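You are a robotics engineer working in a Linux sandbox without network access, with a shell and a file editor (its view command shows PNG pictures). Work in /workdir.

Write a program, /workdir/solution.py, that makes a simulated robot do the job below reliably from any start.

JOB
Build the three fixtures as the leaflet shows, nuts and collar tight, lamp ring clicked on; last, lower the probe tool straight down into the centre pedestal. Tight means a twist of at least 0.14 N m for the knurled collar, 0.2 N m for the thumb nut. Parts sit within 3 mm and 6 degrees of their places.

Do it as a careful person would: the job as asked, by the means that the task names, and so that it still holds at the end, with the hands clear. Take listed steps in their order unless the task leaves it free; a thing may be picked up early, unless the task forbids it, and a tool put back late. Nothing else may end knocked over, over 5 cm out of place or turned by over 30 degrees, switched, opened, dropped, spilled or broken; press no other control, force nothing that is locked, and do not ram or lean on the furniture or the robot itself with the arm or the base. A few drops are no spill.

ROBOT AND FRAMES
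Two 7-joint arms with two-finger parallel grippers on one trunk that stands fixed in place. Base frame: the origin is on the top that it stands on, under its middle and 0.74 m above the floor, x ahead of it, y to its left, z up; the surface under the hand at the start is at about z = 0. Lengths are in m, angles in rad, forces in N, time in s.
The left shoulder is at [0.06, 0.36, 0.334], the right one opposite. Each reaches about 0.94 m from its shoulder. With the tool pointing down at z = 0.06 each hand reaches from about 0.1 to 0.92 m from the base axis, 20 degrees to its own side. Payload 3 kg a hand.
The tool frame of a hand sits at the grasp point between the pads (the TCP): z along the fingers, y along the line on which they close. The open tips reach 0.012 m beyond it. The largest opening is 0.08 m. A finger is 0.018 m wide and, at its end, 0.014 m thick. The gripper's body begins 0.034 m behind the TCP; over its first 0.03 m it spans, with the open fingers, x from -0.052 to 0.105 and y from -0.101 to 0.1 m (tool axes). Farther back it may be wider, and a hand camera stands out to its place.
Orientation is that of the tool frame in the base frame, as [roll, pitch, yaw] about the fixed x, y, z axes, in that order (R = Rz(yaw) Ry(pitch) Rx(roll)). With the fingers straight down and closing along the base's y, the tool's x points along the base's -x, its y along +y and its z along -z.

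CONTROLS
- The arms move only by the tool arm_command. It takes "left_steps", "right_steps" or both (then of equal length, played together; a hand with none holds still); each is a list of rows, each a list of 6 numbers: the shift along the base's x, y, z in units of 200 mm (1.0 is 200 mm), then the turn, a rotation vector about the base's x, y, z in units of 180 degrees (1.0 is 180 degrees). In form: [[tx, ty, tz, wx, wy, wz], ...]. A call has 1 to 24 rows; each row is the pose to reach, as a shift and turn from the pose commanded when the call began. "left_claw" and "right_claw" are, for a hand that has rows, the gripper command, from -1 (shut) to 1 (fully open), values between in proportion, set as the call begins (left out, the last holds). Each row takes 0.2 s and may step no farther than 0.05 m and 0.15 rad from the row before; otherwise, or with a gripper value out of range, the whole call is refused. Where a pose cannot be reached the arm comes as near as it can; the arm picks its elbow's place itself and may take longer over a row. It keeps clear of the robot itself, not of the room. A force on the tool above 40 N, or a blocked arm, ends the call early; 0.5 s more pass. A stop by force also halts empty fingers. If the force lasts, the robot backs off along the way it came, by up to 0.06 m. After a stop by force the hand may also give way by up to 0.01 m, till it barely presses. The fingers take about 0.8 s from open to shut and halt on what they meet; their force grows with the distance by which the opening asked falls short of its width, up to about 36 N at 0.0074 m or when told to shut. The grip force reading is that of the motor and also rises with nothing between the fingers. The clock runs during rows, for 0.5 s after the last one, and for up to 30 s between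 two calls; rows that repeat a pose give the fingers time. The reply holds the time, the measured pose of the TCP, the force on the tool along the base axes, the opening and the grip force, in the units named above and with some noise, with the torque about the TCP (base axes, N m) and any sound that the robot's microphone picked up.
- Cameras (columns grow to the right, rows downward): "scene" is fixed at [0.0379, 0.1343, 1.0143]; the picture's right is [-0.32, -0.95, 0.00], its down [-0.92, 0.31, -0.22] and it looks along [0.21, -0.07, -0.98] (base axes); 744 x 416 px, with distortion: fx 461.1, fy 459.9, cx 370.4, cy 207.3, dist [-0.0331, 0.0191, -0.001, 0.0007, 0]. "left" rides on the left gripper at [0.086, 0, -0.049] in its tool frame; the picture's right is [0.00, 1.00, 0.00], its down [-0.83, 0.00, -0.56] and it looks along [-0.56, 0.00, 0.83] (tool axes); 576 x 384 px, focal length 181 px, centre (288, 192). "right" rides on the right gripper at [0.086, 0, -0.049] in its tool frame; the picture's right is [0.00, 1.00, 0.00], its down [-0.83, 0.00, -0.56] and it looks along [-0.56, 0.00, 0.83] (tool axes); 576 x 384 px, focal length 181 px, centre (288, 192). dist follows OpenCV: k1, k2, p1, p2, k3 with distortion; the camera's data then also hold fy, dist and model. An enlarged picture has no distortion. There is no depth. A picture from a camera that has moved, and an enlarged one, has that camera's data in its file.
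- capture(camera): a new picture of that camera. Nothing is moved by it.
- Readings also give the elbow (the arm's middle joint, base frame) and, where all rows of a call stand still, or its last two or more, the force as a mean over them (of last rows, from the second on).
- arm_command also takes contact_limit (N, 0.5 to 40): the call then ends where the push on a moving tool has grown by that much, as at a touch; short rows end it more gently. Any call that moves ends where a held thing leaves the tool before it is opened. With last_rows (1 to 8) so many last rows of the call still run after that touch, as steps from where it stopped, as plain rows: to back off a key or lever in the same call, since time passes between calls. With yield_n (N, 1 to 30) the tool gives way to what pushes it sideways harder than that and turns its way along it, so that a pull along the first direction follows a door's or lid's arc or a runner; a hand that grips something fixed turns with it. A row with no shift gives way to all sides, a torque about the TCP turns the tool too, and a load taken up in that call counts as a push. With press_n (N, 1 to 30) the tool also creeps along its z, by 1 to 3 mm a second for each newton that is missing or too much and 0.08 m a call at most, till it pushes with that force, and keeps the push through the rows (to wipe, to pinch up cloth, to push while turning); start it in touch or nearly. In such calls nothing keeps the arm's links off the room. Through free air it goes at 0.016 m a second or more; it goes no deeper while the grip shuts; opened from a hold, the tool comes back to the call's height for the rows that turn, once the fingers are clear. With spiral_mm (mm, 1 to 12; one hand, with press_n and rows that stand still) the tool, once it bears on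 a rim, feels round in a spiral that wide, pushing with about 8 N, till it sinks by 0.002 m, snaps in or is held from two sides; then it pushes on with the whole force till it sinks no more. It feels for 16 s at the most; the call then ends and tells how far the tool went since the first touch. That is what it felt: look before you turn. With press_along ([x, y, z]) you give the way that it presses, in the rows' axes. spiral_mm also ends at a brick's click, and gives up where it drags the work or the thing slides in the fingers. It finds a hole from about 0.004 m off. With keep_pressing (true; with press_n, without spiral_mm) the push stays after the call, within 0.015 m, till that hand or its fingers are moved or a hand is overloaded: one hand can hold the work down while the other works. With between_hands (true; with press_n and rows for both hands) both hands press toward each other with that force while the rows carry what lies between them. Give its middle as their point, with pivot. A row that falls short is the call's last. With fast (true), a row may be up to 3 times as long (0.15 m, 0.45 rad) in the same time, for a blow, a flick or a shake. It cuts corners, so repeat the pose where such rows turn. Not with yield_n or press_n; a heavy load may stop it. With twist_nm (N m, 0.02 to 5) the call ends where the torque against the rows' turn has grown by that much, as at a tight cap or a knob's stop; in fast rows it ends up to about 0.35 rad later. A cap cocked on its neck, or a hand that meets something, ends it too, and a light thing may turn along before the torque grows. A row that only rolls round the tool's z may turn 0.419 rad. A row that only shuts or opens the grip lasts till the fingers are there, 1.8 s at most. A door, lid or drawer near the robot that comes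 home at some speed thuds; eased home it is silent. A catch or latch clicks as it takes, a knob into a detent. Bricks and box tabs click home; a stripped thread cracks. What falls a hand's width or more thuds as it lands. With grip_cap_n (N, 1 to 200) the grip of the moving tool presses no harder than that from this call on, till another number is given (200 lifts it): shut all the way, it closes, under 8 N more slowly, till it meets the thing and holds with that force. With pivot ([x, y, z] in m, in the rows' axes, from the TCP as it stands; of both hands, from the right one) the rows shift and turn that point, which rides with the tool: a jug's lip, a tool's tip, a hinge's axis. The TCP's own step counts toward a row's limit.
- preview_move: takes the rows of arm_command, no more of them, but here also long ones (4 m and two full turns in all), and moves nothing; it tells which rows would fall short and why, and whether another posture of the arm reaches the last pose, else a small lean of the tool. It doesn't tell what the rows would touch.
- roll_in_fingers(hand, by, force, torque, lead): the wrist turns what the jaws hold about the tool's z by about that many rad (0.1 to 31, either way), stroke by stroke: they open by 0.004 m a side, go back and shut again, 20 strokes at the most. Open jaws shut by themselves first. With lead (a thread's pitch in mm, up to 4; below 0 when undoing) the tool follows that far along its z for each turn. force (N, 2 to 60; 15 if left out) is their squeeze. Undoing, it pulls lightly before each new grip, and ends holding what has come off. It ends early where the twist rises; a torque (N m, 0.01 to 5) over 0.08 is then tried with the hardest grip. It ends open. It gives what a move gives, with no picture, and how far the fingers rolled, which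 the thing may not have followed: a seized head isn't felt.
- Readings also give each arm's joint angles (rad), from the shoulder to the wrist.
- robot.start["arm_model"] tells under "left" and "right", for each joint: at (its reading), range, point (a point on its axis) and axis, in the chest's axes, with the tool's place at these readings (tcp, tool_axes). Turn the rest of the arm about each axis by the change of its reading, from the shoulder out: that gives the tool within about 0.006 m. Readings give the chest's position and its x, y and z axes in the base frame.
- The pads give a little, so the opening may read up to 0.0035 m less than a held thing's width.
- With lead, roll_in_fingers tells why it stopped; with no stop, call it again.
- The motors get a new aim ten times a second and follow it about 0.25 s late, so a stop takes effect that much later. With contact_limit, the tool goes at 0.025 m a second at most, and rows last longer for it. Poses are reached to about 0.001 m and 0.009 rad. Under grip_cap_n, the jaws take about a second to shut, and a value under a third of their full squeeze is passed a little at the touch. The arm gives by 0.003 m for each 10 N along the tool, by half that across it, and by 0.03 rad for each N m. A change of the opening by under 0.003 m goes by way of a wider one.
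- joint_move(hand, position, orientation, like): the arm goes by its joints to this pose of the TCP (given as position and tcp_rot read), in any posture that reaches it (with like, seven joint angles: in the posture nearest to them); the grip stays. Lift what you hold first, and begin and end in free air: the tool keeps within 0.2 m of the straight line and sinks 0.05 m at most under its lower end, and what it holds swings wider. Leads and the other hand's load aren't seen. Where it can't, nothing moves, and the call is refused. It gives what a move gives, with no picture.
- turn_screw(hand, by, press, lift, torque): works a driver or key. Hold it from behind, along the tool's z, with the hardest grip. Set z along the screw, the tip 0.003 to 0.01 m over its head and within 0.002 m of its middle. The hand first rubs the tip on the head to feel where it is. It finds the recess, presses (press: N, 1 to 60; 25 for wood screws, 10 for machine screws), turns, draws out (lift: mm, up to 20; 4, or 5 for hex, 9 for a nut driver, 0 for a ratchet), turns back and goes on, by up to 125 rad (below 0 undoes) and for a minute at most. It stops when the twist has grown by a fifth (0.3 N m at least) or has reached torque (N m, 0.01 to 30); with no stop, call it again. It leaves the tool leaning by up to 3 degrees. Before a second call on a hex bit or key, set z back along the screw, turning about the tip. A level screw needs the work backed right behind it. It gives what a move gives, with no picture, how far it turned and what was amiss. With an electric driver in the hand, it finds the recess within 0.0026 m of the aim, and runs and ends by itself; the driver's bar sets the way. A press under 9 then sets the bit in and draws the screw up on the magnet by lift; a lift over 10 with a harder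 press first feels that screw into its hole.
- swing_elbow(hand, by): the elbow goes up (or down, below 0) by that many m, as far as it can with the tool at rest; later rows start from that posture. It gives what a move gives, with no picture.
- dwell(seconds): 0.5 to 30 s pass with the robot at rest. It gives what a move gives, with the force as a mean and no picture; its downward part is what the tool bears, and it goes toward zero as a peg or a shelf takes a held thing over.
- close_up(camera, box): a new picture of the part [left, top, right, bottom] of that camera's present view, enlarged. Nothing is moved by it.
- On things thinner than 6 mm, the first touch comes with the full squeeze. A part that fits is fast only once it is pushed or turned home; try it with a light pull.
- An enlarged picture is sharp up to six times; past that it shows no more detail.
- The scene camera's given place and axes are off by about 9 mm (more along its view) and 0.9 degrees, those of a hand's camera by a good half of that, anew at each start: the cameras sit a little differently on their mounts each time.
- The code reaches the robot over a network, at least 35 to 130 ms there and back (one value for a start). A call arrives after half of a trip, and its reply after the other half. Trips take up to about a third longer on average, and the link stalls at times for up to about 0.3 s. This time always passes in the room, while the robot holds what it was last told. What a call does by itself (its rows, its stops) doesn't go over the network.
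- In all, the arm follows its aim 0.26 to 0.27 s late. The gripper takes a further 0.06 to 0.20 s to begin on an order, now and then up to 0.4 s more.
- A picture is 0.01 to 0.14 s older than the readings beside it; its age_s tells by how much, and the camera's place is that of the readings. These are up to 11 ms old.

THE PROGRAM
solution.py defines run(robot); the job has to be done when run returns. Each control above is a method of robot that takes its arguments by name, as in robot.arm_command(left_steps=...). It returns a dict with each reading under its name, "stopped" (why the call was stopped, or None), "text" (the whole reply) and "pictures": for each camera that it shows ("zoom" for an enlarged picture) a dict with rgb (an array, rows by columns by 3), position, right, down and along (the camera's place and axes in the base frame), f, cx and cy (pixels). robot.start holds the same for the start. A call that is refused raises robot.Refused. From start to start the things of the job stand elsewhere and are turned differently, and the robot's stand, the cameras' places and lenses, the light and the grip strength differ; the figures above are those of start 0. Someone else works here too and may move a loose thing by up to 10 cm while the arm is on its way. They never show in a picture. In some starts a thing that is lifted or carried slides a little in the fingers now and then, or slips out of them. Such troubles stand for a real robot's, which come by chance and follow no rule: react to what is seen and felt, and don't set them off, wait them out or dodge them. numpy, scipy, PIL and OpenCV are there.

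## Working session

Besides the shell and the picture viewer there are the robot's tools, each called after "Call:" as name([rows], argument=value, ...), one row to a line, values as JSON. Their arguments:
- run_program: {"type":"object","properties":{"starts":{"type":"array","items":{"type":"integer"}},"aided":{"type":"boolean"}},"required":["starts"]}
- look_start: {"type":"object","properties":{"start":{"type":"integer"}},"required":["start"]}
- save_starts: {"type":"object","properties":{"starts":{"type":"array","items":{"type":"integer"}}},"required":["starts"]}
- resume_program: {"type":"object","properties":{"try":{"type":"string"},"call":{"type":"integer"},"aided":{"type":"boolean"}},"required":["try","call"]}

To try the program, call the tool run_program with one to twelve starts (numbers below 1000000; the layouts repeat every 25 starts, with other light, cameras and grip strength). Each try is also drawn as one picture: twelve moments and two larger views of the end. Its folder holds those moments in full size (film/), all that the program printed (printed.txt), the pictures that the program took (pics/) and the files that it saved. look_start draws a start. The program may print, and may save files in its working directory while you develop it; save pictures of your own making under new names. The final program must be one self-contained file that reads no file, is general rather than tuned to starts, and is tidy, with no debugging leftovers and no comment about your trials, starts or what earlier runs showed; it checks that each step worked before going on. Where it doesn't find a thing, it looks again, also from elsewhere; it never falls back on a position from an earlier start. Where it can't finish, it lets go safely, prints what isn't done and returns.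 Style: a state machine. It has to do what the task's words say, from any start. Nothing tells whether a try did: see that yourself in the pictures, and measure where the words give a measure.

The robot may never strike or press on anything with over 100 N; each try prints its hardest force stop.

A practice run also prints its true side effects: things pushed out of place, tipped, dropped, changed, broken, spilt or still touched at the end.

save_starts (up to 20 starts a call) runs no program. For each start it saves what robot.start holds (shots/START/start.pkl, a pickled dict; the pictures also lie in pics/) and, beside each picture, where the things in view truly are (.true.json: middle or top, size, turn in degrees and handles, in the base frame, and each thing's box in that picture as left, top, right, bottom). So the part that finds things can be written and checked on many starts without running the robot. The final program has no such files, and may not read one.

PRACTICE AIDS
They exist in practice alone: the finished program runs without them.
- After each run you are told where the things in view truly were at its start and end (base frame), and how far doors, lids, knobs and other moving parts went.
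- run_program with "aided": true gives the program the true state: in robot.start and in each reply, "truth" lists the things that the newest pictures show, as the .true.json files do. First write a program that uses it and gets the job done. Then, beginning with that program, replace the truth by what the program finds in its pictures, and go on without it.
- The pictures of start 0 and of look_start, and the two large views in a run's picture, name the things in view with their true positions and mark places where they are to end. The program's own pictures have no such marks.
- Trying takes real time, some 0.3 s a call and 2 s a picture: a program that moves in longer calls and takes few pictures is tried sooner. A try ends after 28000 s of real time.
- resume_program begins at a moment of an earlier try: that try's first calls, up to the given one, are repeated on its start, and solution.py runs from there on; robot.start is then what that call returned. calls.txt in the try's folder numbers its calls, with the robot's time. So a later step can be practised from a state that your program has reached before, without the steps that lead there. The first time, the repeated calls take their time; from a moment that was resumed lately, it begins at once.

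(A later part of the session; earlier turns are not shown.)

```bash
cd /workdir; cat src/f_plan.py
```

```text
# ---------------------------------------------------------------- the steps of the leaflet

CLEARANCE = 8 * MM


class Grip(namedtuple("Grip", "pose width")):
    """The hand's pose in a part's frame, and the width that the jaws meet there."""

    def fits(self, opening):
        return -4.5 * MM < opening - self.width < 1.5 * MM


def closing_ways(widths):
    """The hand's yaws at which the jaws fit round a part of these widths, each with the width that they meet."""
    ways = [(way * DEG, widths[way // 90 % len(widths)] * MM) for way in range(0, 360, 15 if len(widths) == 1 else 90)]
    return [(way, width) for way, width in ways if width + CLEARANCE < FULL_OPENING]


def tip_drop(lean):
    """How far the lowest edge of a leaning finger is below the TCP."""
    cos, sin = np.cos(lean), abs(np.sin(lean))
    return max(TIP * cos + 6 * MM * sin, 9 * MM * (cos + sin))


# Where the jaws can meet a part (its own frame): the point between them, the line on which they close,
# the width there, and how far to the side of that point the pads may be.
Pinch = namedtuple("Pinch", "point across width aside")


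class Step:
    """How one part goes onto its host. Places and widths are in mm.

    seat: where the part's foot ends, and entry: the height at which it first meets anything (host's frame).
    tips: where the fingertips hold the part (its own frame); along: how far to either side of that they may be.
    widths: how wide it is there, across v and across u; a round part has one.
    waist: the height at which the other hand holds it to pass it over, and its widths there if they differ.
    brim: the places (u, v) at which that hand can also hold its foot, from above and below.
    thread: how far a screwed part is screwed down, and twist: the torque that it is to hold.
    click: the push that snaps a part on.
    """

    def __init__(self, part, host, seat, entry, tips, widths, waist, along=0, brim=(), thread=0, twist=0.0, click=0.0):
        self.part, self.host, self.thread, self.twist, self.click = part, host, thread * MM, twist, click
        self.seat, self.depth = Pose(np.array(seat) * MM), (entry - seat[2]) * MM
        sideways = sorted({0, -along, along})
        self.holds = [((tips + turn(UP * way)[:, 0] * aside) * MM, way, width) for aside in sideways for way, width in closing_ways(widths)]
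        self.waist = [Pinch((UP * waist[0] + turn(UP * way)[:, 0] * aside) * MM, turn(UP * way)[:, 1], width, 0)
                      for aside in sideways for way, width in closing_ways(waist[1:] or widths)]
        self.waist += [Pinch(np.r_[place, waist[0]] * MM, UP * way, 2 * waist[0] * MM, 0) for place in brim for way in (1, -1)]
        rise = min(max(prism.high for prism in bodies(part.shape) if prism.low < tips[2] * MM) - (tips[2] + 2.5) * MM, 7 * MM)
        self.neck = [Pinch(place + UP * rise, turn(UP * way)[:, 1], width, 0) for place, way, width in self.holds]
        self.ends = [Pinch(part.middle, UP * way, part.height, aside * MM) for way in (1, -1) for aside in (0, -5, 5)
                     if part.size < 15 * MM]

    def grips(self, lean=0.0):
        """Hand poses in the part's frame that hold it from its top."""
        return [Grip(hand_pose(tips + UP * tip_drop(lean), way, lean), width) for tips, way, width in self.holds]

    def grips_from_above(self, pose, pinches, lean):
        """Hand poses in the part's frame that make these pinches on it as it lies at this pose.

        A flat part that leans on something can also be taken by its edges with the jaws level.
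        """
        part, grips = self.part, []
        floor, flat = part.lowest(pose) + 1.2 * MM, part.period and part.height < part.size
        for pinch in pinches:
            across, point = pose.R @ pinch.across, pose.to_world(pinch.point)
            slant = abs(across[2])
            if slant > (0.6 if part.period or abs(pose.R[2, 2]) > 0.5 or pinch.across[2] else 0.14):
                continue
            for line in [across] + [unit(across * [1, 1, 0])] * bool(flat and 0.1 < slant < 0.45):
                along, needed = unit(np.cross(line, UP)), (slant - abs(line[2])) * pinch.width / 2
                depth = min(needed + 7 * MM, point[2] - floor - abs(line[2]) * (pinch.width / 2 + 18 * MM))
                if depth > needed:
                    hand = Pose(point, np.c_[along, line, np.cross(along, line)]) * hand_pose((pinch.aside, 0, tip_drop(lean) - depth), 0, lean)
                    grips.append(Grip(pose.inv() * hand, pinch.width))
        return grips


STEPS = [
    Step(ROTARY, BASE_PLATE, (-118.2, 0, 12), 37, (0, 0, 2.5), (52, 92), (6,), along=28),
    Step(PEDESTAL, BASE_PLATE, (0, 11, 12), 22, (0, -11, 18), (27.2, 27.2), (2.5, 79.8, 60.8), brim=product((-25, 25), (-31, 0, 31))),
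    Step(NEST, BASE_PLATE, (122, 0, 11.7), 38, (0, 0, 2.5), (51.8, 103.6), (6,), along=34),
    Step(NUTS[0], BASE_PLATE, (-86.2, 0, 24), 37, (0, 0, 8), (24.4,), (12,), thread=6, twist=0.2),
    Step(NUTS[1], BASE_PLATE, (158.7, 0, 24.4), 38, (0, 0, 10.5), (24.4,), (12,), thread=6, twist=0.2),
    Step(CHROME, ROTARY, (-14, 0, 4.2), 12, (0, 0, 20), (19.8,), (6,)),
    Step(STEEL, ROTARY, (-14, 0, 12), 40, (0, 0, 1.2), (37.8, 43.6), (2.5,), along=13),
    Step(CORE, CHROME, (0, 0, 13), 36, (0, 0, 24.5), (17.6,), (6, 13.6)),
    Step(BLUE_RING, CHROME, (0, 0, 12.9), 44, (0, 0, 2.2), (29.8,), (4.5,)),
    Step(CONTACT, PEDESTAL, (0, -11, 10), 39.7, (0, 0, 31), (10.6,), (10,)),
    Step(CELL, PEDESTAL, (0, 25.3, 6.3), 15, (0, 0, 15.5), (14.1,), (0,)),
    Step(BARREL, PEDESTAL, (0, -11, 19.7), 50.5, (0, 0, 44), (17,), (22,)),
    Step(COLLAR, BARREL, (0, 0, 14.3), 62, (0, 0, 6), (27.2,), (6.5,), thread=4, twist=0.14),
    Step(LAMP_RING, BARREL, (0, 0, 55), 62, (0, 0, 2.2), (22.6,), (5,), thread=2, click=20),
    Step(HOUSING, NEST, (-16, 0, 8.6), 12.6, (0, 0, 5.5), (39.8, 61.6), (7,), along=12),
    Step(KEY, CORE, (0, 0, 10.4), 30.8, (0, 0, 47), (21.4, 99), (24, 16.7, 16.7)),
    Step(STYLUS, HOUSING, (16, 5, 1.8), 14.4, (0, 0, 55), (20.7, 99), (33.5, 14.2, 14.2)),
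    Step(PROBE, LAMP_RING, (0, 0, -24.6), 10, (0, 0, 52), (19.8, 99), (31.5, 12.7, 12.7)),
]


# ---------------------------------------------------------------- planning

HOVER = Pose(UP * 45 * MM)
STAND_OFF = Pose(UP * 70 * MM)
MAST = [box(85, 35, 10, 0, 80), rod(35, 80, 400, *MAST_FOOT[:2] / MM)]
# Where the hands can meet, the lowest places first, and how far their wrists then lean away from the robot.
MEETINGS = [tuple(Pose((x, y, z), turn([0, pitch * DEG, 0])) for z in heights
                  for x, y, pitch in ((0.42, -0.04, 0), (0.4, 0, -20), (0.23, 0, 30), (0.35, 0, 10)))
            for heights in ((0.07, 0.1, 0.13), (0.16, 0.19), (0.24, 0.33))]
Purpose = Enum("Purpose", "SEAT FETCH PASS DRAG")
Plan = namedtuple("Plan", "arm grip goal purpose sequel", defaults=[None])
LEANS = np.array([-25, -15, 0, 15, 25, 35, 40, 45, 50, 55]) * DEG
Route = namedtuple("Route", "up down bow joints_up joints_over joints_at_end")


def room(hand, opening, points):
    """The gap between the hand and the nearest of the points, or the table; 20 mm at the most."""
    shape, up, most = gripper(opening), hand.R[2], 0.02
    u, v, half_u, half_v, corner, middle, half_height = np.transpose([prism.measures for prism in shape])
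    lows = hand.p[2] + up @ [u, v, middle] - np.abs(up) @ [half_u + corner, half_v + corner, half_height]
    local = hand.to_local(points[points[:, 2] > lows.min() - 0.2 * MM])
    x, y, z = np.abs(local[:, 0]), np.abs(local[:, 1]), local[:, 2]
    at_fingers = (x < 0.011 + most) & (y < opening / 2 + 0.026 + most) & (z > -TIP - most)
    at_body = (x < 0.125) & (y < 0.125) & (z > 0.034 - most)
    tips = hand.p[2] - tip_drop(np.arctan2(up[0], up[2])) - abs(up[1]) * (opening / 2 + FINGER)
    return min(distance(shape, local[at_fingers | at_body]).min(initial=most), lows[:-2].min(), most if tips > -3 * MM else tips)


def part_room(kind, pose, points):
    """The gap between a part and the nearest of the points; 30 mm at the most."""
    return distance(kind.shape, pose.to_local(nearby(points, pose.to_world(kind.middle), kind.reach + 0.03))).min(initial=0.03)


def same_hold(kind, a, b):
    """Whether two grips differ only by a turn after which the part looks the same."""
    return np.allclose(a.pose.p, b.pose.p) and (not kind.period or abs(wrap(a.pose.yaw - b.pose.yaw, kind.period)) < DEG)


def hands_fit(giver, taker):
    """Whether one hand can close on a part that the other holds, and the other then let go."""
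    for moving, still in ((taker, giver), (giver, taker)):
        points = still.pose.to_world(skin(gripper(still.width - MM)))
        for back, opening in ((0, 0), (0, CLEARANCE), (0.01, CLEARANCE), (0.025, CLEARANCE)):
            if distance(gripper(moving.width + opening), (moving.pose * Pose(UP * back)).to_local(points)).min() < 0.2 * MM:
                return False
    return True


class Scene:
    """Where the things were last seen, and the ways between them."""

    def __init__(self, arms):
        self.arms, self.things = arms, {}
        self.fittings = [rod(*size, *arm.base[:2] / MM) for arm in arms for size in ((103, 0, 98), (96, 98, 160))] + MAST
        self.columns = skin(self.fittings, 8 * MM)

    def __getitem__(self, kind):
        return self.things[kind].pose

    def __setitem__(self, kind, pose):
        self.things[kind] = Thing(kind, pose)

    def others(self, *kinds):
        return [thing for kind, thing in self.things.items() if kind not in kinds]

    def obstacles(self, *kinds, near=None):
        """Points on the arms' bases and on all things but these."""
        points = np.vstack([self.columns] + [thing.points for thing in self.others(*kinds)])
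        return points if near is None else nearby(points, near, 0.21)

    def blockers(self, kind, point):
        """The things that may hide a part of this one."""
        return [(thing.pose, thing.kind.shape) for thing in self.others(kind, LEAFLET)
                if np.linalg.norm(thing.pose.p - point) < thing.kind.size + kind.reach + 0.06]

    def over_plate(self, point):
        return distance(BASE_PLATE.shape[:1], self[BASE_PLATE].to_local(point * [1, 1, 0] + UP * 6 * MM)) < 0

    def let_down(self, kind, pose):
        """Where a thing at this pose comes to lie, on the table or on the base plate."""
        middle = pose.to_world(kind.middle)
        return kind.at_rest(pose).shifted(np.r_[middle[:2], BASE_PLATE.face * self.over_plate(middle)])

    def seat(self, step):
        return Pose.level((self[step.host] * step.seat).p, self[BASE_PLATE].yaw)

    def clearance(self, opening, load=None):
        """A test of whether a hand pose is well clear of all things. load: a kind and its pose in the hand."""
        points = self.obstacles(*load[:1] if load else ())

        def clear(hand):
            close = nearby(points, hand.to_world(UP * 0.1), 0.24)
            if load and min(part_room(load[0], hand * load[1], close), load[0].lowest(hand * load[1])) < 12 * MM:
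                return False
            return room(hand.shifted(-UP * 0.012), opening, close) > 3 * MM

        return clear

    def hazard(self, kind, ways):
        """How risky it is to carry a part along each of the ways (rows of points): by length, height and what is underneath."""
        things = [(self.columns, 2, 0.07), (self.things[LEAFLET].points, 8, 0.1)]
        things += [(thing.points, 1, 0.06) for thing in self.others(kind, BASE_PLATE, LEAFLET)]
        crowd = sum(weight * np.maximum(1 - cKDTree(points[:, :2]).query(ways[..., :2], distance_upper_bound=berth)[0] / berth, 0)
                    for points, weight, berth in things)
        rate = 0.5 + crowd + ways[..., 2] / 0.1 + 3 * (np.abs(ways[..., 1]) > 0.5)
        return (rate[:, 1:] * np.linalg.norm(np.diff(ways, axis=1), axis=-1)).sum(1)

    def route(self, arm, start, joints, path, opening, load=None, bows=(0,)):
        """The lowest and safest clear way from the start to the path: up, across by the joints, then down.

        bows: by how much the way across may bend to the side.
        """
        side = np.cross(UP, path[0].p - start.p)
        bows = [unit(side + 1e-9) * bow for bow in bows if abs(bow) <= np.linalg.norm(side) / 2]
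        clear, points = self.clearance(opening, load), self.obstacles(*load[:1] if load else ())
        best, least = None, np.inf

        def ascent(pose, height):
            """Back along the fingers first, if the arm has room for that, then straight up."""
            backed = pose * Pose(UP * min(max(height - pose.p[2], 0) / max(pose.R[2, 2], 0.5), HOVER.p[2]))
            backed = pose if arm.slack(backed) < 0 and clear(pose) else backed
            return [backed, backed.shifted(UP * max(height - backed.p[2], 0))]

        def passable(hands, bow):
            return all(clear(hand) and arm.apart(hand) > min(arm.apart(start), 0) - 0.02 and (not bow.any() or arm.slack(hand) > 0)
                       for k in (2, 4, 3, 1) for hand in hands[k:-1:4])

        for height in np.arange(min(start.p[2], path[0].p[2]), 0.4, 0.012):
            up, down = ascent(start, height), ascent(path[0], height)[::-1] + path[:1]
            if min(room(pose, opening, nearby(points, pose.p, 0.3)) for pose in (down[0], down[2])) < 0:
                break
            if not (clear(up[1]) and clear(down[0])):
                continue
            first, arrival = arm.chain.follow(joints, arm.trace([start] + up)), arm.posture(down + path[1:])
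            if first is None or not arrival:
                continue
            ways = arm.ways(first, arrival[0], int(np.abs(arrival[0] - first) @ [40, 40, 30, 30, 15, 15, 7]) + 2, bows)
            risks = self.hazard(load and load[0], np.array([[hand.p for hand in way] for way in ways])) if bows[1:] else np.zeros(1)
            for k in np.argsort(risks):
                if risks[k] < least and passable(ways[k], bows[k]):
                    best, least = Route(up, down, bows[k], first, *arrival), risks[k]
            if risks.min() >= least:
                break
        return best

    @staticmethod
    def effort(arm, pose, grip, points, leeway=0.0):
        """How awkward it is for the arm to take this grip on a part at this pose. leeway: by how much the limits are eased."""
        hand = pose * grip.pose
        slack = min(arm.slack(hand), arm.slack(hand * HOVER))
        if slack < -leeway or hand.tilt > 60 * DEG:
            return np.inf
        gap = np.inf
        for back in (0, 0.015, 0.04):
            gap = min(gap, room(hand * Pose(UP * back), grip.width + CLEARANCE, points))
            if gap < 2 * MM - leeway:
                return np.inf
        return ((max(14 * MM - gap, 0) / (4 * MM)) ** 2 + (max(30 * MM - slack, 0) / (12 * MM)) ** 2
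                + (arm.roll(hand) / 1.5) ** 2 + (np.linalg.norm(hand.p - arm.base) / 0.4) ** 2 + np.linalg.norm(grip.pose.p[:2]) / 0.012)

    def viewpoints(self, kind):
        """Arms and hand poses from which to look closely at a thing, the easiest and least obstructed first."""
        spot, rated = Pose(self[kind].to_world(kind.middle)), []
        points, blockers = self.obstacles(near=spot.p), self.blockers(kind, spot.p)
        marks = self.things[kind].points[::len(kind.skin) // 30]
        for arm, way, lean, back in product(self.arms, range(0, 360, 30), (0, 20, 40), (0.06, 0.1)):
            grip = Grip(hand_pose((0, 0, 0), way * DEG, lean * DEG) * Pose(UP * (back + kind.reach / 2)), 0.04)
            effort, eye = self.effort(arm, spot, grip, points), (spot * grip.pose * CAMERA).p
            if effort < np.inf:
                unseen = sum(hidden(marks, eye, pose, shape, 0).mean() for pose, shape in blockers)
                rated.append((effort + 10 * unseen + 100 * back, (arm, spot * grip.pose)))
        return easiest(rated)


class Planner:
    """The ways to get a step's part from where it lies toward its seat."""

    def __init__(self, scene, step):
        self.scene, self.step, self.kind = scene, step, step.part
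        self.pose, self.seat = scene[step.part], scene.seat(step)
        self.places = {arm: self.rated(arm, self.seat, step.grips()) for arm in scene.arms}
        self.meetings = {}

    def plans(self):
        yield from self.assemblies(self.pose)
        rest, picks = self.kind.at_rest(self.pose), easiest(self.picks(self.pose))
        stands = list(islice(self.free_spots(Pose()), 30)) if picks and self.kind not in TOOLS else []
        yield from self.fetches([(arm, grip) for arm, grip in picks if grip.pose.tilt < 60 * DEG], stands)
        if picks and rest.tilt > DEG:
            yield from self.passes(stands)
            yield from self.fetches(picks, list(islice(self.free_spots(rest), 20)))
        recessed = self.kind in (NEST, HOUSING) and self.pose.tilt < 5 * DEG
        for fingers in (self.presses, self.pushers) if recessed else (self.pushers, self.presses):
            yield from self.drags(fingers)

    def rated(self, arm, pose, grips):
        """Those of the grips that the arm can take on the part at this pose, each with its effort."""
        points = self.scene.obstacles(self.kind, near=pose.p)
        rated = [(self.scene.effort(arm, pose, grip, points), grip) for grip in grips]
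        return [(effort, grip) for effort, grip in rated if effort < np.inf]

    def picks(self, pose, passable=False):
        """Rated pairs of an arm and a grip, upright or leaning, that take the part at this pose."""
        step, kind = self.step, self.kind
        for lean in LEANS:
            if passable:
                grips = [grip for grip in step.grips_from_above(pose, step.waist, lean) if grip.pose.tilt > 85 * DEG]
            else:
                grips = step.grips_from_above(pose, step.waist + step.neck + step.ends, lean) if pose.tilt > 5 * DEG else []
                grips += step.grips(lean)
            for arm in self.scene.arms:
                for effort, grip in self.rated(arm, pose, grips):
                    if room(grip.pose.shifted(UP), grip.width + CLEARANCE, kind.skin + UP) > MM:
                        yield effort + ((pose * grip.pose).tilt / (20 * DEG)) ** 2, (arm, grip)

    def seating(self, arm, grip, yaw):
        """The effort and the plan by which the arm seats the part that it holds, its hand turning from this yaw; or None."""
        ends = [(effort + 0.2 * abs(wrap((self.seat * end.pose).yaw - yaw)), end.pose)
                for effort, end in self.places[arm] if same_hold(self.kind, end, grip)]
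        effort, end = min(ends, key=lambda rated: rated[0], default=(0, None))
        return end and (effort, Plan(arm, grip, self.seat * end * grip.pose.inv(), Purpose.SEAT))

    def assemblies(self, pose):
        """Ways to take the part from this pose straight to its seat, the easiest first."""
        plans = []
        for arm in self.scene.arms:
            for effort, grip in self.rated(arm, pose, self.step.grips()) if self.places[arm] else ():
                seating = self.seating(arm, grip, (pose * grip.pose).yaw)
                plans += [(effort + seating[0], seating[1])] if seating else []
        return easiest(plans)

    def free_spots(self, rest):
        """Places on the table from which the part, lying in this way, can go on; the safest to get to first."""
        scene, kind, upright = self.scene, self.kind, rest.tilt < DEG
        spots = step_grid((0.15, 0.025), (0.475, 0.025), 0) + [0.29, 0, 0]
        spots = spots[cKDTree(scene.obstacles(kind)[:, :2]).query(spots[:, :2])[0] > min(kind.reach, 0.03) + 0.022]
        yaws = np.array([0, 2, -2, 4, 1, -1, 3, -3]) * np.pi / 4
        if upright:
            yaws = scene[BASE_PLATE].yaw + yaws[:4 if kind.period else 1]
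        risks = [scene.hazard(kind, np.linspace(end.p * [1, 1, 0], spots, 15, axis=1)) for end in (self.pose, self.seat)]
        for spot in spots[np.argsort(1.5 * risks[0] + risks[1])]:
            for goal in (Pose.level(spot, yaw) * rest for yaw in yaws):
                if (min(np.linalg.norm(spot - arm.base) for arm in scene.arms) > 0.335
                        and part_room(kind, goal, scene.obstacles(kind, near=spot)) > 18 * MM
                        and (self.assemblies(goal) if upright else any(
                            effort < 14 and any(self.hand_overs(arm, grip, MEETINGS)) for effort, (arm, grip) in self.picks(goal, True)))):
                    yield goal

    def set_down(self, arm, grip, spots):
        """A plan to put the held part on the first of the spots that suits the grip, or None."""
        for spot in spots:
            turns = [0.0]
            if not self.kind.period and spot.tilt < DEG:
                turns = self.pose.yaw - spot.yaw + arm.bearing(spot.p) - arm.bearing(self.pose.p) + np.array([0, 1, -1, 2]) * np.pi / 2
            for goal in (spot * Pose.level((0, 0, 0), yaw) for yaw in turns):
                if any(effort < 14 for effort, _ in self.rated(arm, goal.shifted(UP * 4 * MM), [grip])):
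                    return Plan(arm, grip, goal, Purpose.FETCH)
        return None

    def fetches(self, picks, spots):
        """Ways to lift an awkward part to a free spot."""
        return filter(None, (self.set_down(arm, grip, spots) for arm, grip in picks))

    def meeting(self, holds, places):
        """The part's pose at the first of the places where both arms reach their grips, or None. holds: (arm, grip) twice."""
        (giver, given), (taker, taken) = holds
        half = np.arccos(np.clip(given.pose.R[:, 2] @ taken.pose.R[:, 2], -1, 1)) / 2
        slant, wanted = turn([-taker.side * half, 0, 0]), turn([-giver.side * half, 0, 0])[:, 2]
        stances = [Pose((0, 0, 0), slant @ turn(UP * roll * DEG)) * taken.pose.inv() for roll in range(0, 360, 30)]
        stances = easiest((-wanted @ (pose * given.pose).R[:, 2], pose) for pose in stances if wanted @ (pose * given.pose).R[:, 2] > 0.9)
        clear = {arm: self.scene.clearance(grip.width + CLEARANCE, (self.kind, grip.pose.inv())) for arm, grip in holds}
        for pose in (place * stance for place in places for stance in stances):
            paths = {arm: [pose * grip.pose * STAND_OFF, pose * grip.pose] for arm, grip in holds}
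            hands = [(arm, hand) for arm, path in paths.items() for hand in path[::-1]]
            if (all(arm.slack(hand) > 0 for arm, hand in hands) and all(clear[arm](hand) for arm, hand in hands)
                    and all(arm.posture(path) for arm, path in paths.items())):
                return pose
        return None

    def hand_overs(self, giver, given, levels):
        """The other arm's grips on the top of the part that this arm holds, each with the part's pose as they meet."""
        taker = self.scene.arms[giver is self.scene.arms[0]]
        for level, taken in product(levels, self.step.grips()):
            if self.kind.period or not 0.14 < abs(taken.pose.R[:, 1] @ given.pose.R[:, 1]) < 0.99:
                relation = given.pose.inv() * taken.pose
                key = giver, level, taken.width, *np.round(np.r_[relation.p / (2 * MM), relation.R.flat / np.array(0.1)])
                if key not in self.meetings:
                    pose = hands_fit(given, taken) and self.meeting(((giver, given), (taker, taken)), level)
                    self.meetings[key] = pose and pose * given.pose
                if self.meetings[key] and (self.kind not in TOOLS or self.seating(taker, taken, 0)):
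                    yield taker, taken, self.meetings[key] * given.pose.inv()

    def passes(self, stands):
        """Ways to pick up a toppled part and pass it to the other hand, which takes it by its top; the lowest first."""
        for level, (giver, given) in product(MEETINGS, easiest(self.picks(self.pose, passable=True))):
            for taker, taken, meeting in self.hand_overs(giver, given, [level]):
                seating = self.kind is not CORE and self.seating(taker, taken, (meeting * taken.pose).yaw)
                sequel = seating[1] if seating else self.set_down(taker, taken, stands)
                if sequel:
                    yield Plan(giver, given, meeting, Purpose.PASS, sequel)

    def presses(self, ahead):
        """Rated arms, poses and openings that set the edge of the shut fingertips on the part, to catch in its recesses."""
        kind, thing = self.kind, self.scene.things[self.kind]
        column = UP * np.arange(kind.reach, -kind.reach, -0.5 * MM)[:, None] + thing.pose.to_world(kind.middle)
        for behind in (0, 0.008, -0.008):
            depth = distance(kind.shape, thing.pose.to_local(column - ahead * behind))
            spot = column[np.argmax(depth < 0)] - ahead * behind
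            for arm, roll, lean in product(self.scene.arms, np.arange(-180, 180, 30) * DEG, LEANS) if depth.min() < -2 * MM else ():
                hand = hand_pose(spot, arm.bearing(spot) + roll, lean) * Pose((-7.5 * MM * np.sign(lean), 0, 11 * MM))
                if arm.slack(hand) > 0 and room(hand.shifted(UP * 3 * MM), 0, thing.points) > 0:
                    yield abs(behind) / 0.004, (arm, hand.shifted(-UP * 4 * MM), 0)

    def pushers(self, ahead):
        """Rated arms, poses and openings that put the side of a finger right behind the part as it is to go ahead."""
        points, middle, side = self.scene.things[self.kind].points, self.pose.to_world(self.kind.middle), np.cross(UP, ahead)
        in_line = points[np.abs((points - middle) @ side) < 8 * MM]
        back = (middle + ahead * (((in_line - middle) @ ahead).min() - 5 * MM)) * [1, 1, 0]
        faces = ((0, FINGER), (FULL_OPENING, -FULL_OPENING / 2), (FULL_OPENING, FULL_OPENING / 2 + FINGER))
        low, high = in_line[:, 2].min(), in_line[:, 2].max()
        rises = [rise * MM for rise in (2, 4, 8, 14) if rise * MM < high - low - 2.5 * MM]
        for arm, way, lean, (opening, face), rise in product(self.scene.arms, (side, -side), LEANS, faces, rises):
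            tip = back - ahead * face + way * 2.5 * MM * np.sign(lean) + UP * (low + rise)
            hand = hand_pose(tip + UP * (tip_drop(lean) + 1.5 * MM), np.arctan2(way[1], way[0]), lean)
            if arm.slack(hand) > 0 and room(hand, opening, points) > MM:
                yield rise / 0.004, (arm, hand, opening)

    def drags(self, fingers):
        """Ways to slide a part that cannot be gripped to a place where it can, with the fingers set on in that manner."""
        scene, pose, kind = self.scene, self.pose, self.kind
        points, others = scene.obstacles(kind, near=pose.p), np.vstack([thing.points for thing in scene.others(kind)])
        tree = cKDTree(others[others[:, 2] > kind.lowest(pose) + 2 * MM])
        outward = min(scene.arms, key=lambda arm: np.linalg.norm(pose.p - arm.base)).bearing(pose.p)

        def crowding(offset):
            return np.count_nonzero(tree.query(scene.things[kind].points + offset, distance_upper_bound=6 * MM)[0] < np.inf)

        @lru_cache(maxsize=None)
        def starts(way):
            return easiest((effort + abs(arm.roll(hand)) + hand.tilt + 12 * np.linalg.norm(hand.p - arm.base), (arm, hand, opening))
                           for effort, (arm, hand, opening) in fingers(turn(UP * way)[:, 0]) if room(hand, opening, points) > 2 * MM)

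        for length, way in product((0.06, 0.08, 0.04, 0.1, 0.13, 0.16), outward + np.array(sorted(range(-180, 180, 15), key=abs)) * DEG):
            shift = turn(UP * way)[:, 0] * length
            lane, goal = np.linspace(0, 1, 9)[1:, None] * shift, pose.shifted(shift)
            if crowding(shift) or max(map(crowding, lane)) > crowding(0):
                continue
            plans = (Plan(arm, Grip(pose.inv() * hand, opening - CLEARANCE), goal, Purpose.DRAG) for arm, hand, opening in starts(way)
                     if all(arm.slack(moved) > 0 and room(moved, opening, points) > 2 * MM for moved in map(hand.shifted, lane)))
            plans = list(islice(plans, 2))
            if plans and any(effort < 14 for effort, _ in self.picks(scene.let_down(kind, goal))):
                yield from plans
```

```bash
cd /workdir; sed -n 1,330p src/g_job.py
```

```text
# ---------------------------------------------------------------- the job

State = Enum("State", "SURVEY CALIBRATE MAP NEXT_STEP SEARCH INSPECT PLAN APPROACH DRAG GRASP CARRY TAKE RECOVER "
                      "ALIGN INSERT SCREW TIGHTEN CLICK RELEASE CHECK GIVE_UP RETIRE DONE")

# Camera places (x, y to the arm's own side, z) and leans from which an arm overlooks its half of the table.
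LOOKOUTS = (((0.31, 0.27, 0.36), 20 * DEG), ((0.42, 0.37, 0.38), 30 * DEG), ((0.33, 0.12, 0.36), 20 * DEG))
TILES = [(left, top, left + 192, top + 128) for left in (96, 288) for top in (0, 128)]
# The order in which things are looked for, and the side of the table that is tried first.
INVENTORY = ((PARTS_RACK, 0), (TOOL_RACK, 1), (NUTS[0], 0), (NUTS[1], 1), (BLUE_RING, 0), (LAMP_RING, 0), (HOUSING, 1),
             (PEDESTAL, 1), (NEST, 1), (ROTARY, 0), (STEEL, 0), (STAND, 0), (CELL, 0), (COLLAR, 0))
# Half the side of a patch of table that is searched at once, and the middles of the patches that cover the table.
PATCH = 0.13
PATCHES = [np.array([x, y, 0]) for x in (0.13, 0.38, 0.62) for y in (-0.48, -0.24, 0, 0.24, 0.48)]
# The share of its edges that confirms a part in one close view, and in two; and the fewest edge points that count.
SURE, LIKELY, FEWEST = 0.76, 0.57, 80
# By how much a carry may bend to the side, to stay low and over the free table.
BOWS = (0, 0.04, -0.04, 0.08, -0.08, 0.12, -0.12, 0.16, -0.16)
# How far the key turns in the core's slot before it takes the core along.
SLOT_PLAY = 6 * DEG
# The threads' pitch, and by how much each tightening stroke may exceed the twist that is asked for.
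PITCH, TWIST_MARGINS = 1 * MM, [0.08] * 8 + [0.03] * 4
# How many setbacks, and how many plans in all, one step may take.
SETBACKS, ROUNDS = 12, 60


def on_table(point):
    return 0 < point[0] < 0.7 and abs(point[1]) < 0.62


class Job:
    """The state machine. Each state is the method of its name and returns the next state."""

    def __init__(self, robot):
        self.link = Link(robot)
        self.arms = [Arm(self.link, hand) for hand in HANDS]
        self.scene = Scene(self.arms)
        self.lookouts, self.tiles, self.overviews = iter(LOOKOUTS), {}, {}
        self.done, self.failures, self.rounds, self.fastened, self.problem = 0, 0, 0, False, ""
        self.chosen, self.held, self.unreachable, self.inspected, self.skew = None, None, [], False, 0.0
        self.patches, self.hints, self.leads, self.spots = [], [], [], []

    def run(self, state=State.SURVEY):
        while state is not State.DONE:
            state = self.enter(state)

    def enter(self, state):
        return getattr(self, state.name.lower())()

    @property
    def step(self):
        return STEPS[self.done]

    @property
    def part(self):
        return self.step.part

    @property
    def arm(self):
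        return self.chosen.arm

    def retry(self, problem, state):
        """Notes a setback and goes on in that state, unless there have been too many."""
        print(f"{self.part.name}: {problem}")
        self.failures, self.problem = self.failures + 1, problem
        return state if self.failures < SETBACKS else State.GIVE_UP

    def seek(self, centre=None):
        """Takes the part off the map and starts a search: round the centre with either arm, then all over the table."""
        known = self.scene.things.pop(self.part, None)
        self.hints, self.leads, self.spots = [self.scene.seat(self.step)] + ([known.pose] if known else []), [], []
        centre = (self.hints[-1].p if centre is None else centre) * [1, 1, 0]
        patches = sorted(PATCHES, key=lambda patch: np.linalg.norm(patch - centre))
        self.patches = [(centre, 0), (centre, 1)] + [(patch, rank) for rank in (0, 1) for patch in patches]
        return State.SEARCH

    # ------------------------------------------------------------ moving and looking

    def travel(self, arm, *path, opening=None, rest=2):
        """Goes up, across and down to the first pose, ready for the others. Returns why it was stopped, or None."""
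        load = (self.part, self.held) if self.held and arm is self.arm else None
        if abs(arm.joints[2]) > 0.8 and not load:
            self.untangle(arm)
        ways = [(True, BOWS), (True, [0]), (False, [0])] if load else [(False, [0]), (True, [0]), (True, BOWS)]
        for number, (gentle, bows) in enumerate(ways * 2):
            if number == len(ways) and not self.sidestep(arm, load):
                break
            joints = arm.upright if gentle else arm.joints
            route = self.scene.route(arm, arm.aim, joints, list(path), max(arm.opening, opening or 0), load, bows)
            if route is None:
                continue
            stopped = np.linalg.norm(route.up[-1].p - arm.aim.p) > 2 * MM and arm.move(*route.up, speed=0.12)
            if not stopped and gentle:
                stopped = arm.glide(route.down[0], route.joints_up, route.joints_over, route.bow)
            elif not stopped:
                stopped = arm.swing(route.down[0], route.joints_over)
            if not stopped and (len(path) == 1 or arm.can_follow(*route.down[1:], *path[1:])):
                return arm.move(*route.down[1:], opening=opening, rest=rest)
            if stopped and stopped != NO_WAY:
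                return stopped
        return NO_WAY

    def untangle(self, arm):
        """Brings an elbow that has wandered to the side upright again, with the hand well above the table."""
        for back in (0, 0.05, 0.1):
            point = np.r_[arm.aim.p[:2], max(arm.aim.p[2], 0.2)] - [back, 0, 0]
            route = self.scene.route(arm, arm.aim, arm.joints, [hand_pose(point, arm.bearing(point))], arm.opening)
            if route and not (arm.move(*route.up, speed=0.12) or arm.swing(route.down[0], route.joints_over)):
                return

    def sidestep(self, arm, load):
        """Takes a hand that is close to the mast or the other arm a step into the open. Returns whether it did."""
        clear, apart = self.scene.clearance(arm.opening, load), arm.apart(arm.aim)
        paths = [[arm.aim.shifted(UP * rise + turn(UP * way * DEG)[:, 0] * length) for length in (0, 0.05)]
                 for rise, way in product((0.005, 0.02, 0.06, 0.1), range(0, 360, 45))]
        for path in sorted(paths, key=lambda path: path[1].p[2] / 4 - arm.apart(path[1])) if apart < 0.1 else ():
            if arm.apart(path[1]) > apart + 0.02 and all(map(clear, path)) and arm.can_follow(*path):
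                return not arm.move(*path, speed=0.1)
        return False

    def park(self, arm):
        rest = hand_pose((0.36, 0.64 * arm.side, 0.28), 20 * DEG * arm.side)
        return self.travel(arm, rest, rest=0) if np.linalg.norm(arm.pose.p - rest.p) > 0.01 else None

    def make_way(self, arm):
        """Parks the other arm. Returns why that was stopped, or None."""
        return self.park(self.arms[arm is self.arms[0]])

    def overlook(self, arm, place, lean):
        """Pictures of the arm's half of the table from one of the lookouts."""
        arm.move(arm.pose.shifted(UP * max(0.33 - arm.pose.p[2], 0)), arm.eye_at(np.multiply(place, (1, arm.side, 1)), 0, lean), rest=3)
        self.tiles[arm] = [arm.shoot(window) for window in TILES]

    def scan(self, arm, spot):
        """Views of the patch of table round the spot."""
        way, corners = spot - arm.base, np.array([(-1, -1, 0), (-1, 1, 0), (1, -1, 0), (1, 1, 0)]) * (PATCH + self.part.size) / 2
        far, clear = np.linalg.norm(way), self.scene.clearance(FULL_OPENING + 0.04)
        for radius in np.arange(np.clip(far, 0.22, max(far - 0.12, 0.36)), 0.2, -0.06):
            pose = arm.eye_at(arm.base + unit(way) * radius + UP * 0.3, arm.bearing(spot), 25 * DEG)
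            if arm.apart(pose) > 0.03 and clear(pose) and not (self.make_way(arm) or self.travel(arm, pose, opening=FULL_OPENING, rest=3)):
                return self.masked([arm.view(arm.look(spot + middle + corners)) for middle in corners])
        return []

    def masked(self, views):
        return [masked(view, self.part, self.scene.others(self.part), self.scene.fittings) for view in views]

    def spot(self, kind, arm, zone=None):
        """Looks for a thing in the arm's newest overview and enters it in the scene."""
        zone = np.array([(0.08, 0), (0.53, 0.52 * arm.side)]) if zone is None else zone
        finder = find_rack if kind in (PARTS_RACK, TOOL_RACK, STAND) else find_loose
        others = self.scene.others(kind, *{STAND: [STEEL], STEEL: [STAND]}.get(kind, ()))
        fit = finder(kind, [arm.view(shot) for shot in self.tiles[arm]], zone, others)
        if fit:
            self.scene[kind] = fit.pose
            for part, u, z in SLOTS.get(kind, ()):
                self.scene[part] = fit.pose * Pose((u * MM, 0, z * MM))
        return bool(fit)

    def sight(self, arm, *things, margin=6 * MM):
        """A close view of these things (kind, pose)."""
        points = np.vstack([pose.to_world(kind.skin[::5]) for kind, pose in things])
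        return arm.view(arm.look(np.vstack([points + offset for offset in step_grid((margin, margin), (margin, margin), 0)])))

    def refine(self, kind, guess, views, shift, also=()):
        """The pose of a resting thing that may be so far from the guess."""
        views = [view.behind(self.scene.blockers(kind, guess.p) + list(also)) for view in views]
        swing = min(shift / kind.reach, 6 * DEG) if kind.period or guess.tilt > 30 * DEG else 0
        steps = step_grid((shift, 0.75 * MM), (shift, 0.75 * MM), 0, 0, 0, swing and (swing, 1.5 * DEG))
        spread = [shift, shift, 0.15 * MM, 0.003, 0.003, swing]
        return search_shape(kind.shape, guess, views, steps, spread, pivot=guess.to_world(kind.middle), keep=2)

    def recognise(self, guesses, views, shift):
        """The best fit of the part near one of the guesses, of which the first is the likeliest."""
        fits = [self.refine(self.part, guess, views, shift) for guess in guesses]
        return max(fits, key=lambda fit: fit.evidence + 0.02 * fit.count * (fit is fits[0]))

    def slanted(self, guess, views):
        """The fit of the part if it lies on or against another thing."""
        start = Pose.level(guess.p, guess.yaw) if guess.tilt < 30 * DEG else guess
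        return find_slanted(self.part, start.shifted(UP * 4 * MM), views, 7.5 * MM, 24 * DEG, 6)

    def in_hand(self, view):
        """The held part's fit."""
        guess, shape, frame = view.hand * self.held, self.part.shape, (view.hand.R, view.hand.p)
        spread = np.array([0.5 * MM, 0.25 * MM, 0.3 * MM, 0.004, 0.01, 0.004 * bool(self.part.period)])
        firm = fit_shape(shape, guess, [view], spread, 1.2 * MM, *frame)
        steps = step_grid((4 * MM, MM), 0, (8 * MM, MM), 0, (12 * DEG, 3 * DEG), 0)
        slid = search_shape(shape, guess, [view], steps, spread * [2, 1, 10, 1, 6, 1], *frame)
        return slid if slid.support > firm.support + 0.25 else firm

    def in_both_views(self, guess, views):
        """The fit of a part that one hand holds up to the other."""
        hand = self.arm.pose
        steps = step_grid((6 * MM, 1.5 * MM), (1.5 * MM, 1.5 * MM), (6 * MM, 1.5 * MM), 0, (16 * DEG, 4 * DEG), 0)
        return search_shape(self.part.shape, guess, views, steps, [2 * MM, MM, 2 * MM, 0.02, 0.06, 0.02], hand.R, hand.p)

    def holding(self):
        return self.chosen.grip.fits(self.arm.opening)

    # ------------------------------------------------------------ getting to know the table

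    def place_leaflet(self):
        self.scene[LEAFLET] = find_leaflet([arm.view(shot) for arm, shot in self.overviews.items()], self.scene[BASE_PLATE]).pose

    def survey(self):
        """Looks over the table from the next lookout, to find the base plate and the leaflet."""
        lookout = next(self.lookouts, None)
        if lookout is None:
            self.problem = "the base plate was not made out"
            return State.GIVE_UP
        for arm in self.arms:
            self.overlook(arm, *lookout)
            self.overviews[arm] = arm.shoot()
            arm.shots.append(self.overviews[arm])
        plate = find_plate([arm.view(shot) for arm, shot in self.overviews.items()])
        if plate is None:
            return State.SURVEY
        self.scene[BASE_PLATE] = plate
        self.place_leaflet()
        return State.CALIBRATE

    def calibrate(self):
        plates = []
        for arm in self.arms:
            self.make_way(arm)
            plate, shots = self.scene[BASE_PLATE], []
            row = plate.R[:, 0] * np.sign(plate.R[1, 0]) * arm.side
            for along, roll in ((0.12, 50), (0, 50), (0, -50), (0, -150), (-0.12, -60)):
                point = plate.p + along * row + UP * 0.115
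                pose = hand_pose(point, arm.bearing(point) + roll * DEG * arm.side)
                arm.move(*([] if shots else [pose.shifted(UP * 0.06)]), pose, rest=3)
                shots.append(arm.shoot((156, 62, 420, 238)))
            arm.shots += shots
            arm.match_readings()
            result = calibrate([arm.view(shot) for shot in shots], plate)
            arm.move(arm.pose.shifted(UP * 0.08))
            if result is None:
                return State.SURVEY
            arm.mount, self.scene[BASE_PLATE] = result
            plates.append(result[1])
        self.scene[BASE_PLATE] = Pose.level((plates[0].p + plates[1].p) / 2, plates[0].yaw + wrap(plates[1].yaw - plates[0].yaw) / 2)
        return State.MAP

    def map(self):
        self.place_leaflet()
        for kind, side in INVENTORY:
            if not self.spot(kind, self.arms[side]) and kind is not STAND:
                self.spot(kind, self.arms[1 - side])
        return State.NEXT_STEP

    # ------------------------------------------------------------ fetching a part

    def next_step(self):
        if self.done == len(STEPS):
            return State.RETIRE
        self.failures, self.rounds, self.unreachable, self.inspected = 0, 0, [], False
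        self.fastened = not self.step.thread
        if self.part not in self.scene.things:
            return self.seek()
        return State.INSPECT if self.part is STEEL else State.PLAN

    def search(self):
        """Follows up the next lead, or scans the next patch of table for new ones."""
        part = self.part
        if self.leads:
            self.scene[part] = self.leads.pop(0)
            return State.INSPECT
        if not self.patches:
            self.problem = "it was not found"
            return State.GIVE_UP
        spot, rank = self.patches.pop(0)
        views, rated = self.scan(sorted(self.arms, key=lambda arm: np.linalg.norm(spot - arm.base))[rank], spot), []
        for fit in filter(None, self.sightings(views, spot)) if views else ():
            if fit.support > LIKELY - 0.02 and fit.count > FEWEST:
                rated.append((-merit(part, fit, views), fit.pose))
                if rated[-1][0] < -SURE - 0.5:
                    break
        for pose in easiest(rated):
            middle = pose.to_world(part.middle)
            if len(self.leads) < 4 and all(np.linalg.norm(lead.to_world(part.middle) - middle) > 0.012 for lead in self.leads):
                self.leads.append(pose)
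        return State.SEARCH

    def sightings(self, views, spot):
        """Fits of the part in the views of the patch round the spot: where it was, standing, lying, and as a mere shape."""
        part, others = self.part, self.scene.others(*[STAND] * (self.part is STEEL))
        yield from (self.refine(part, hint, views, 3 * MM) for hint in self.hints if np.abs(hint.p - spot)[:2].max() < 1.3 * PATCH)
        zone = spot[:2] + [[-PATCH], [PATCH]]
        yield find_loose(part, views, zone, others)
        yield from propped_fits(part, candidates(part, views, zone, 14 * MM), views, others)
        for rest in part.rests[1:]:
            yield from propped_fits(part, easiest(chain(*(lying_candidates(part, rest, view) for view in views))), views, others)
        for point in strange_spots(part, views, spot, 1.3 * PATCH)[:2]:
            if on_table(point) and all(np.linalg.norm(point - old) > 0.015 for old in self.spots):
                self.spots.append(point)
                yield Fit(self.scene.let_down(part, Pose(point)), LIKELY, 2 * FEWEST)

    def inspect(self):
        """Measures the part from two sides, since it may lie at a slant or the other way round."""
        part, guess, views = self.part, self.scene[self.part], []
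        middle = guess.to_world(part.middle)
        for arm, pose in self.scene.viewpoints(part):
            if len(views) == 2 or views and unit((pose * CAMERA).p - middle) @ unit(views[0].camera.p - middle) > np.cos(35 * DEG):
                continue
            if not (self.make_way(arm) or self.travel(arm, pose, opening=0.04 + CLEARANCE)):
                frame = step_grid((1, 1), (1, 1), 0) @ (pose * CAMERA).R.T * (part.reach + 14 * MM)
                views.append(arm.view(arm.look(middle + frame)))
        fit = self.measure(guess, self.masked(views)) if views else None
        if fit and fit.support > (LIKELY if len(views) == 2 else SURE - 0.06) and fit.count > FEWEST:
            self.scene[part], self.patches, self.inspected = fit.pose, [], True
            return State.PLAN
        if not self.patches:
            return self.retry("it is not where it was", self.seek())
        del self.scene.things[part]
        return State.SEARCH

    def measure(self, guess, views):
        """The best fit of the part near the guess. The less orderly it lies, the better the views have to confirm that."""
        part = self.part
        fit = self.recognise(lookalikes(part, guess), views, 6 * MM)
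        views = [view.behind(self.scene.blockers(part, guess.p)) for view in views]
        for finder in (lambda: self.slanted(fit.pose, views), lambda: self.tumbled(guess, views) if fit.support < SURE else fit):
            free = finder()
            if merit(part, free, views) > merit(part, fit, views) + 0.08 and part.lowest(free.pose) > -2 * MM:
                fit = free
        return fit

    def tumbled(self, guess, views):
        middle = guess.to_world(self.part.middle)
        return find_tumbled(self.part, np.r_[middle[:2], max(middle[2], 16 * MM)], views)
```

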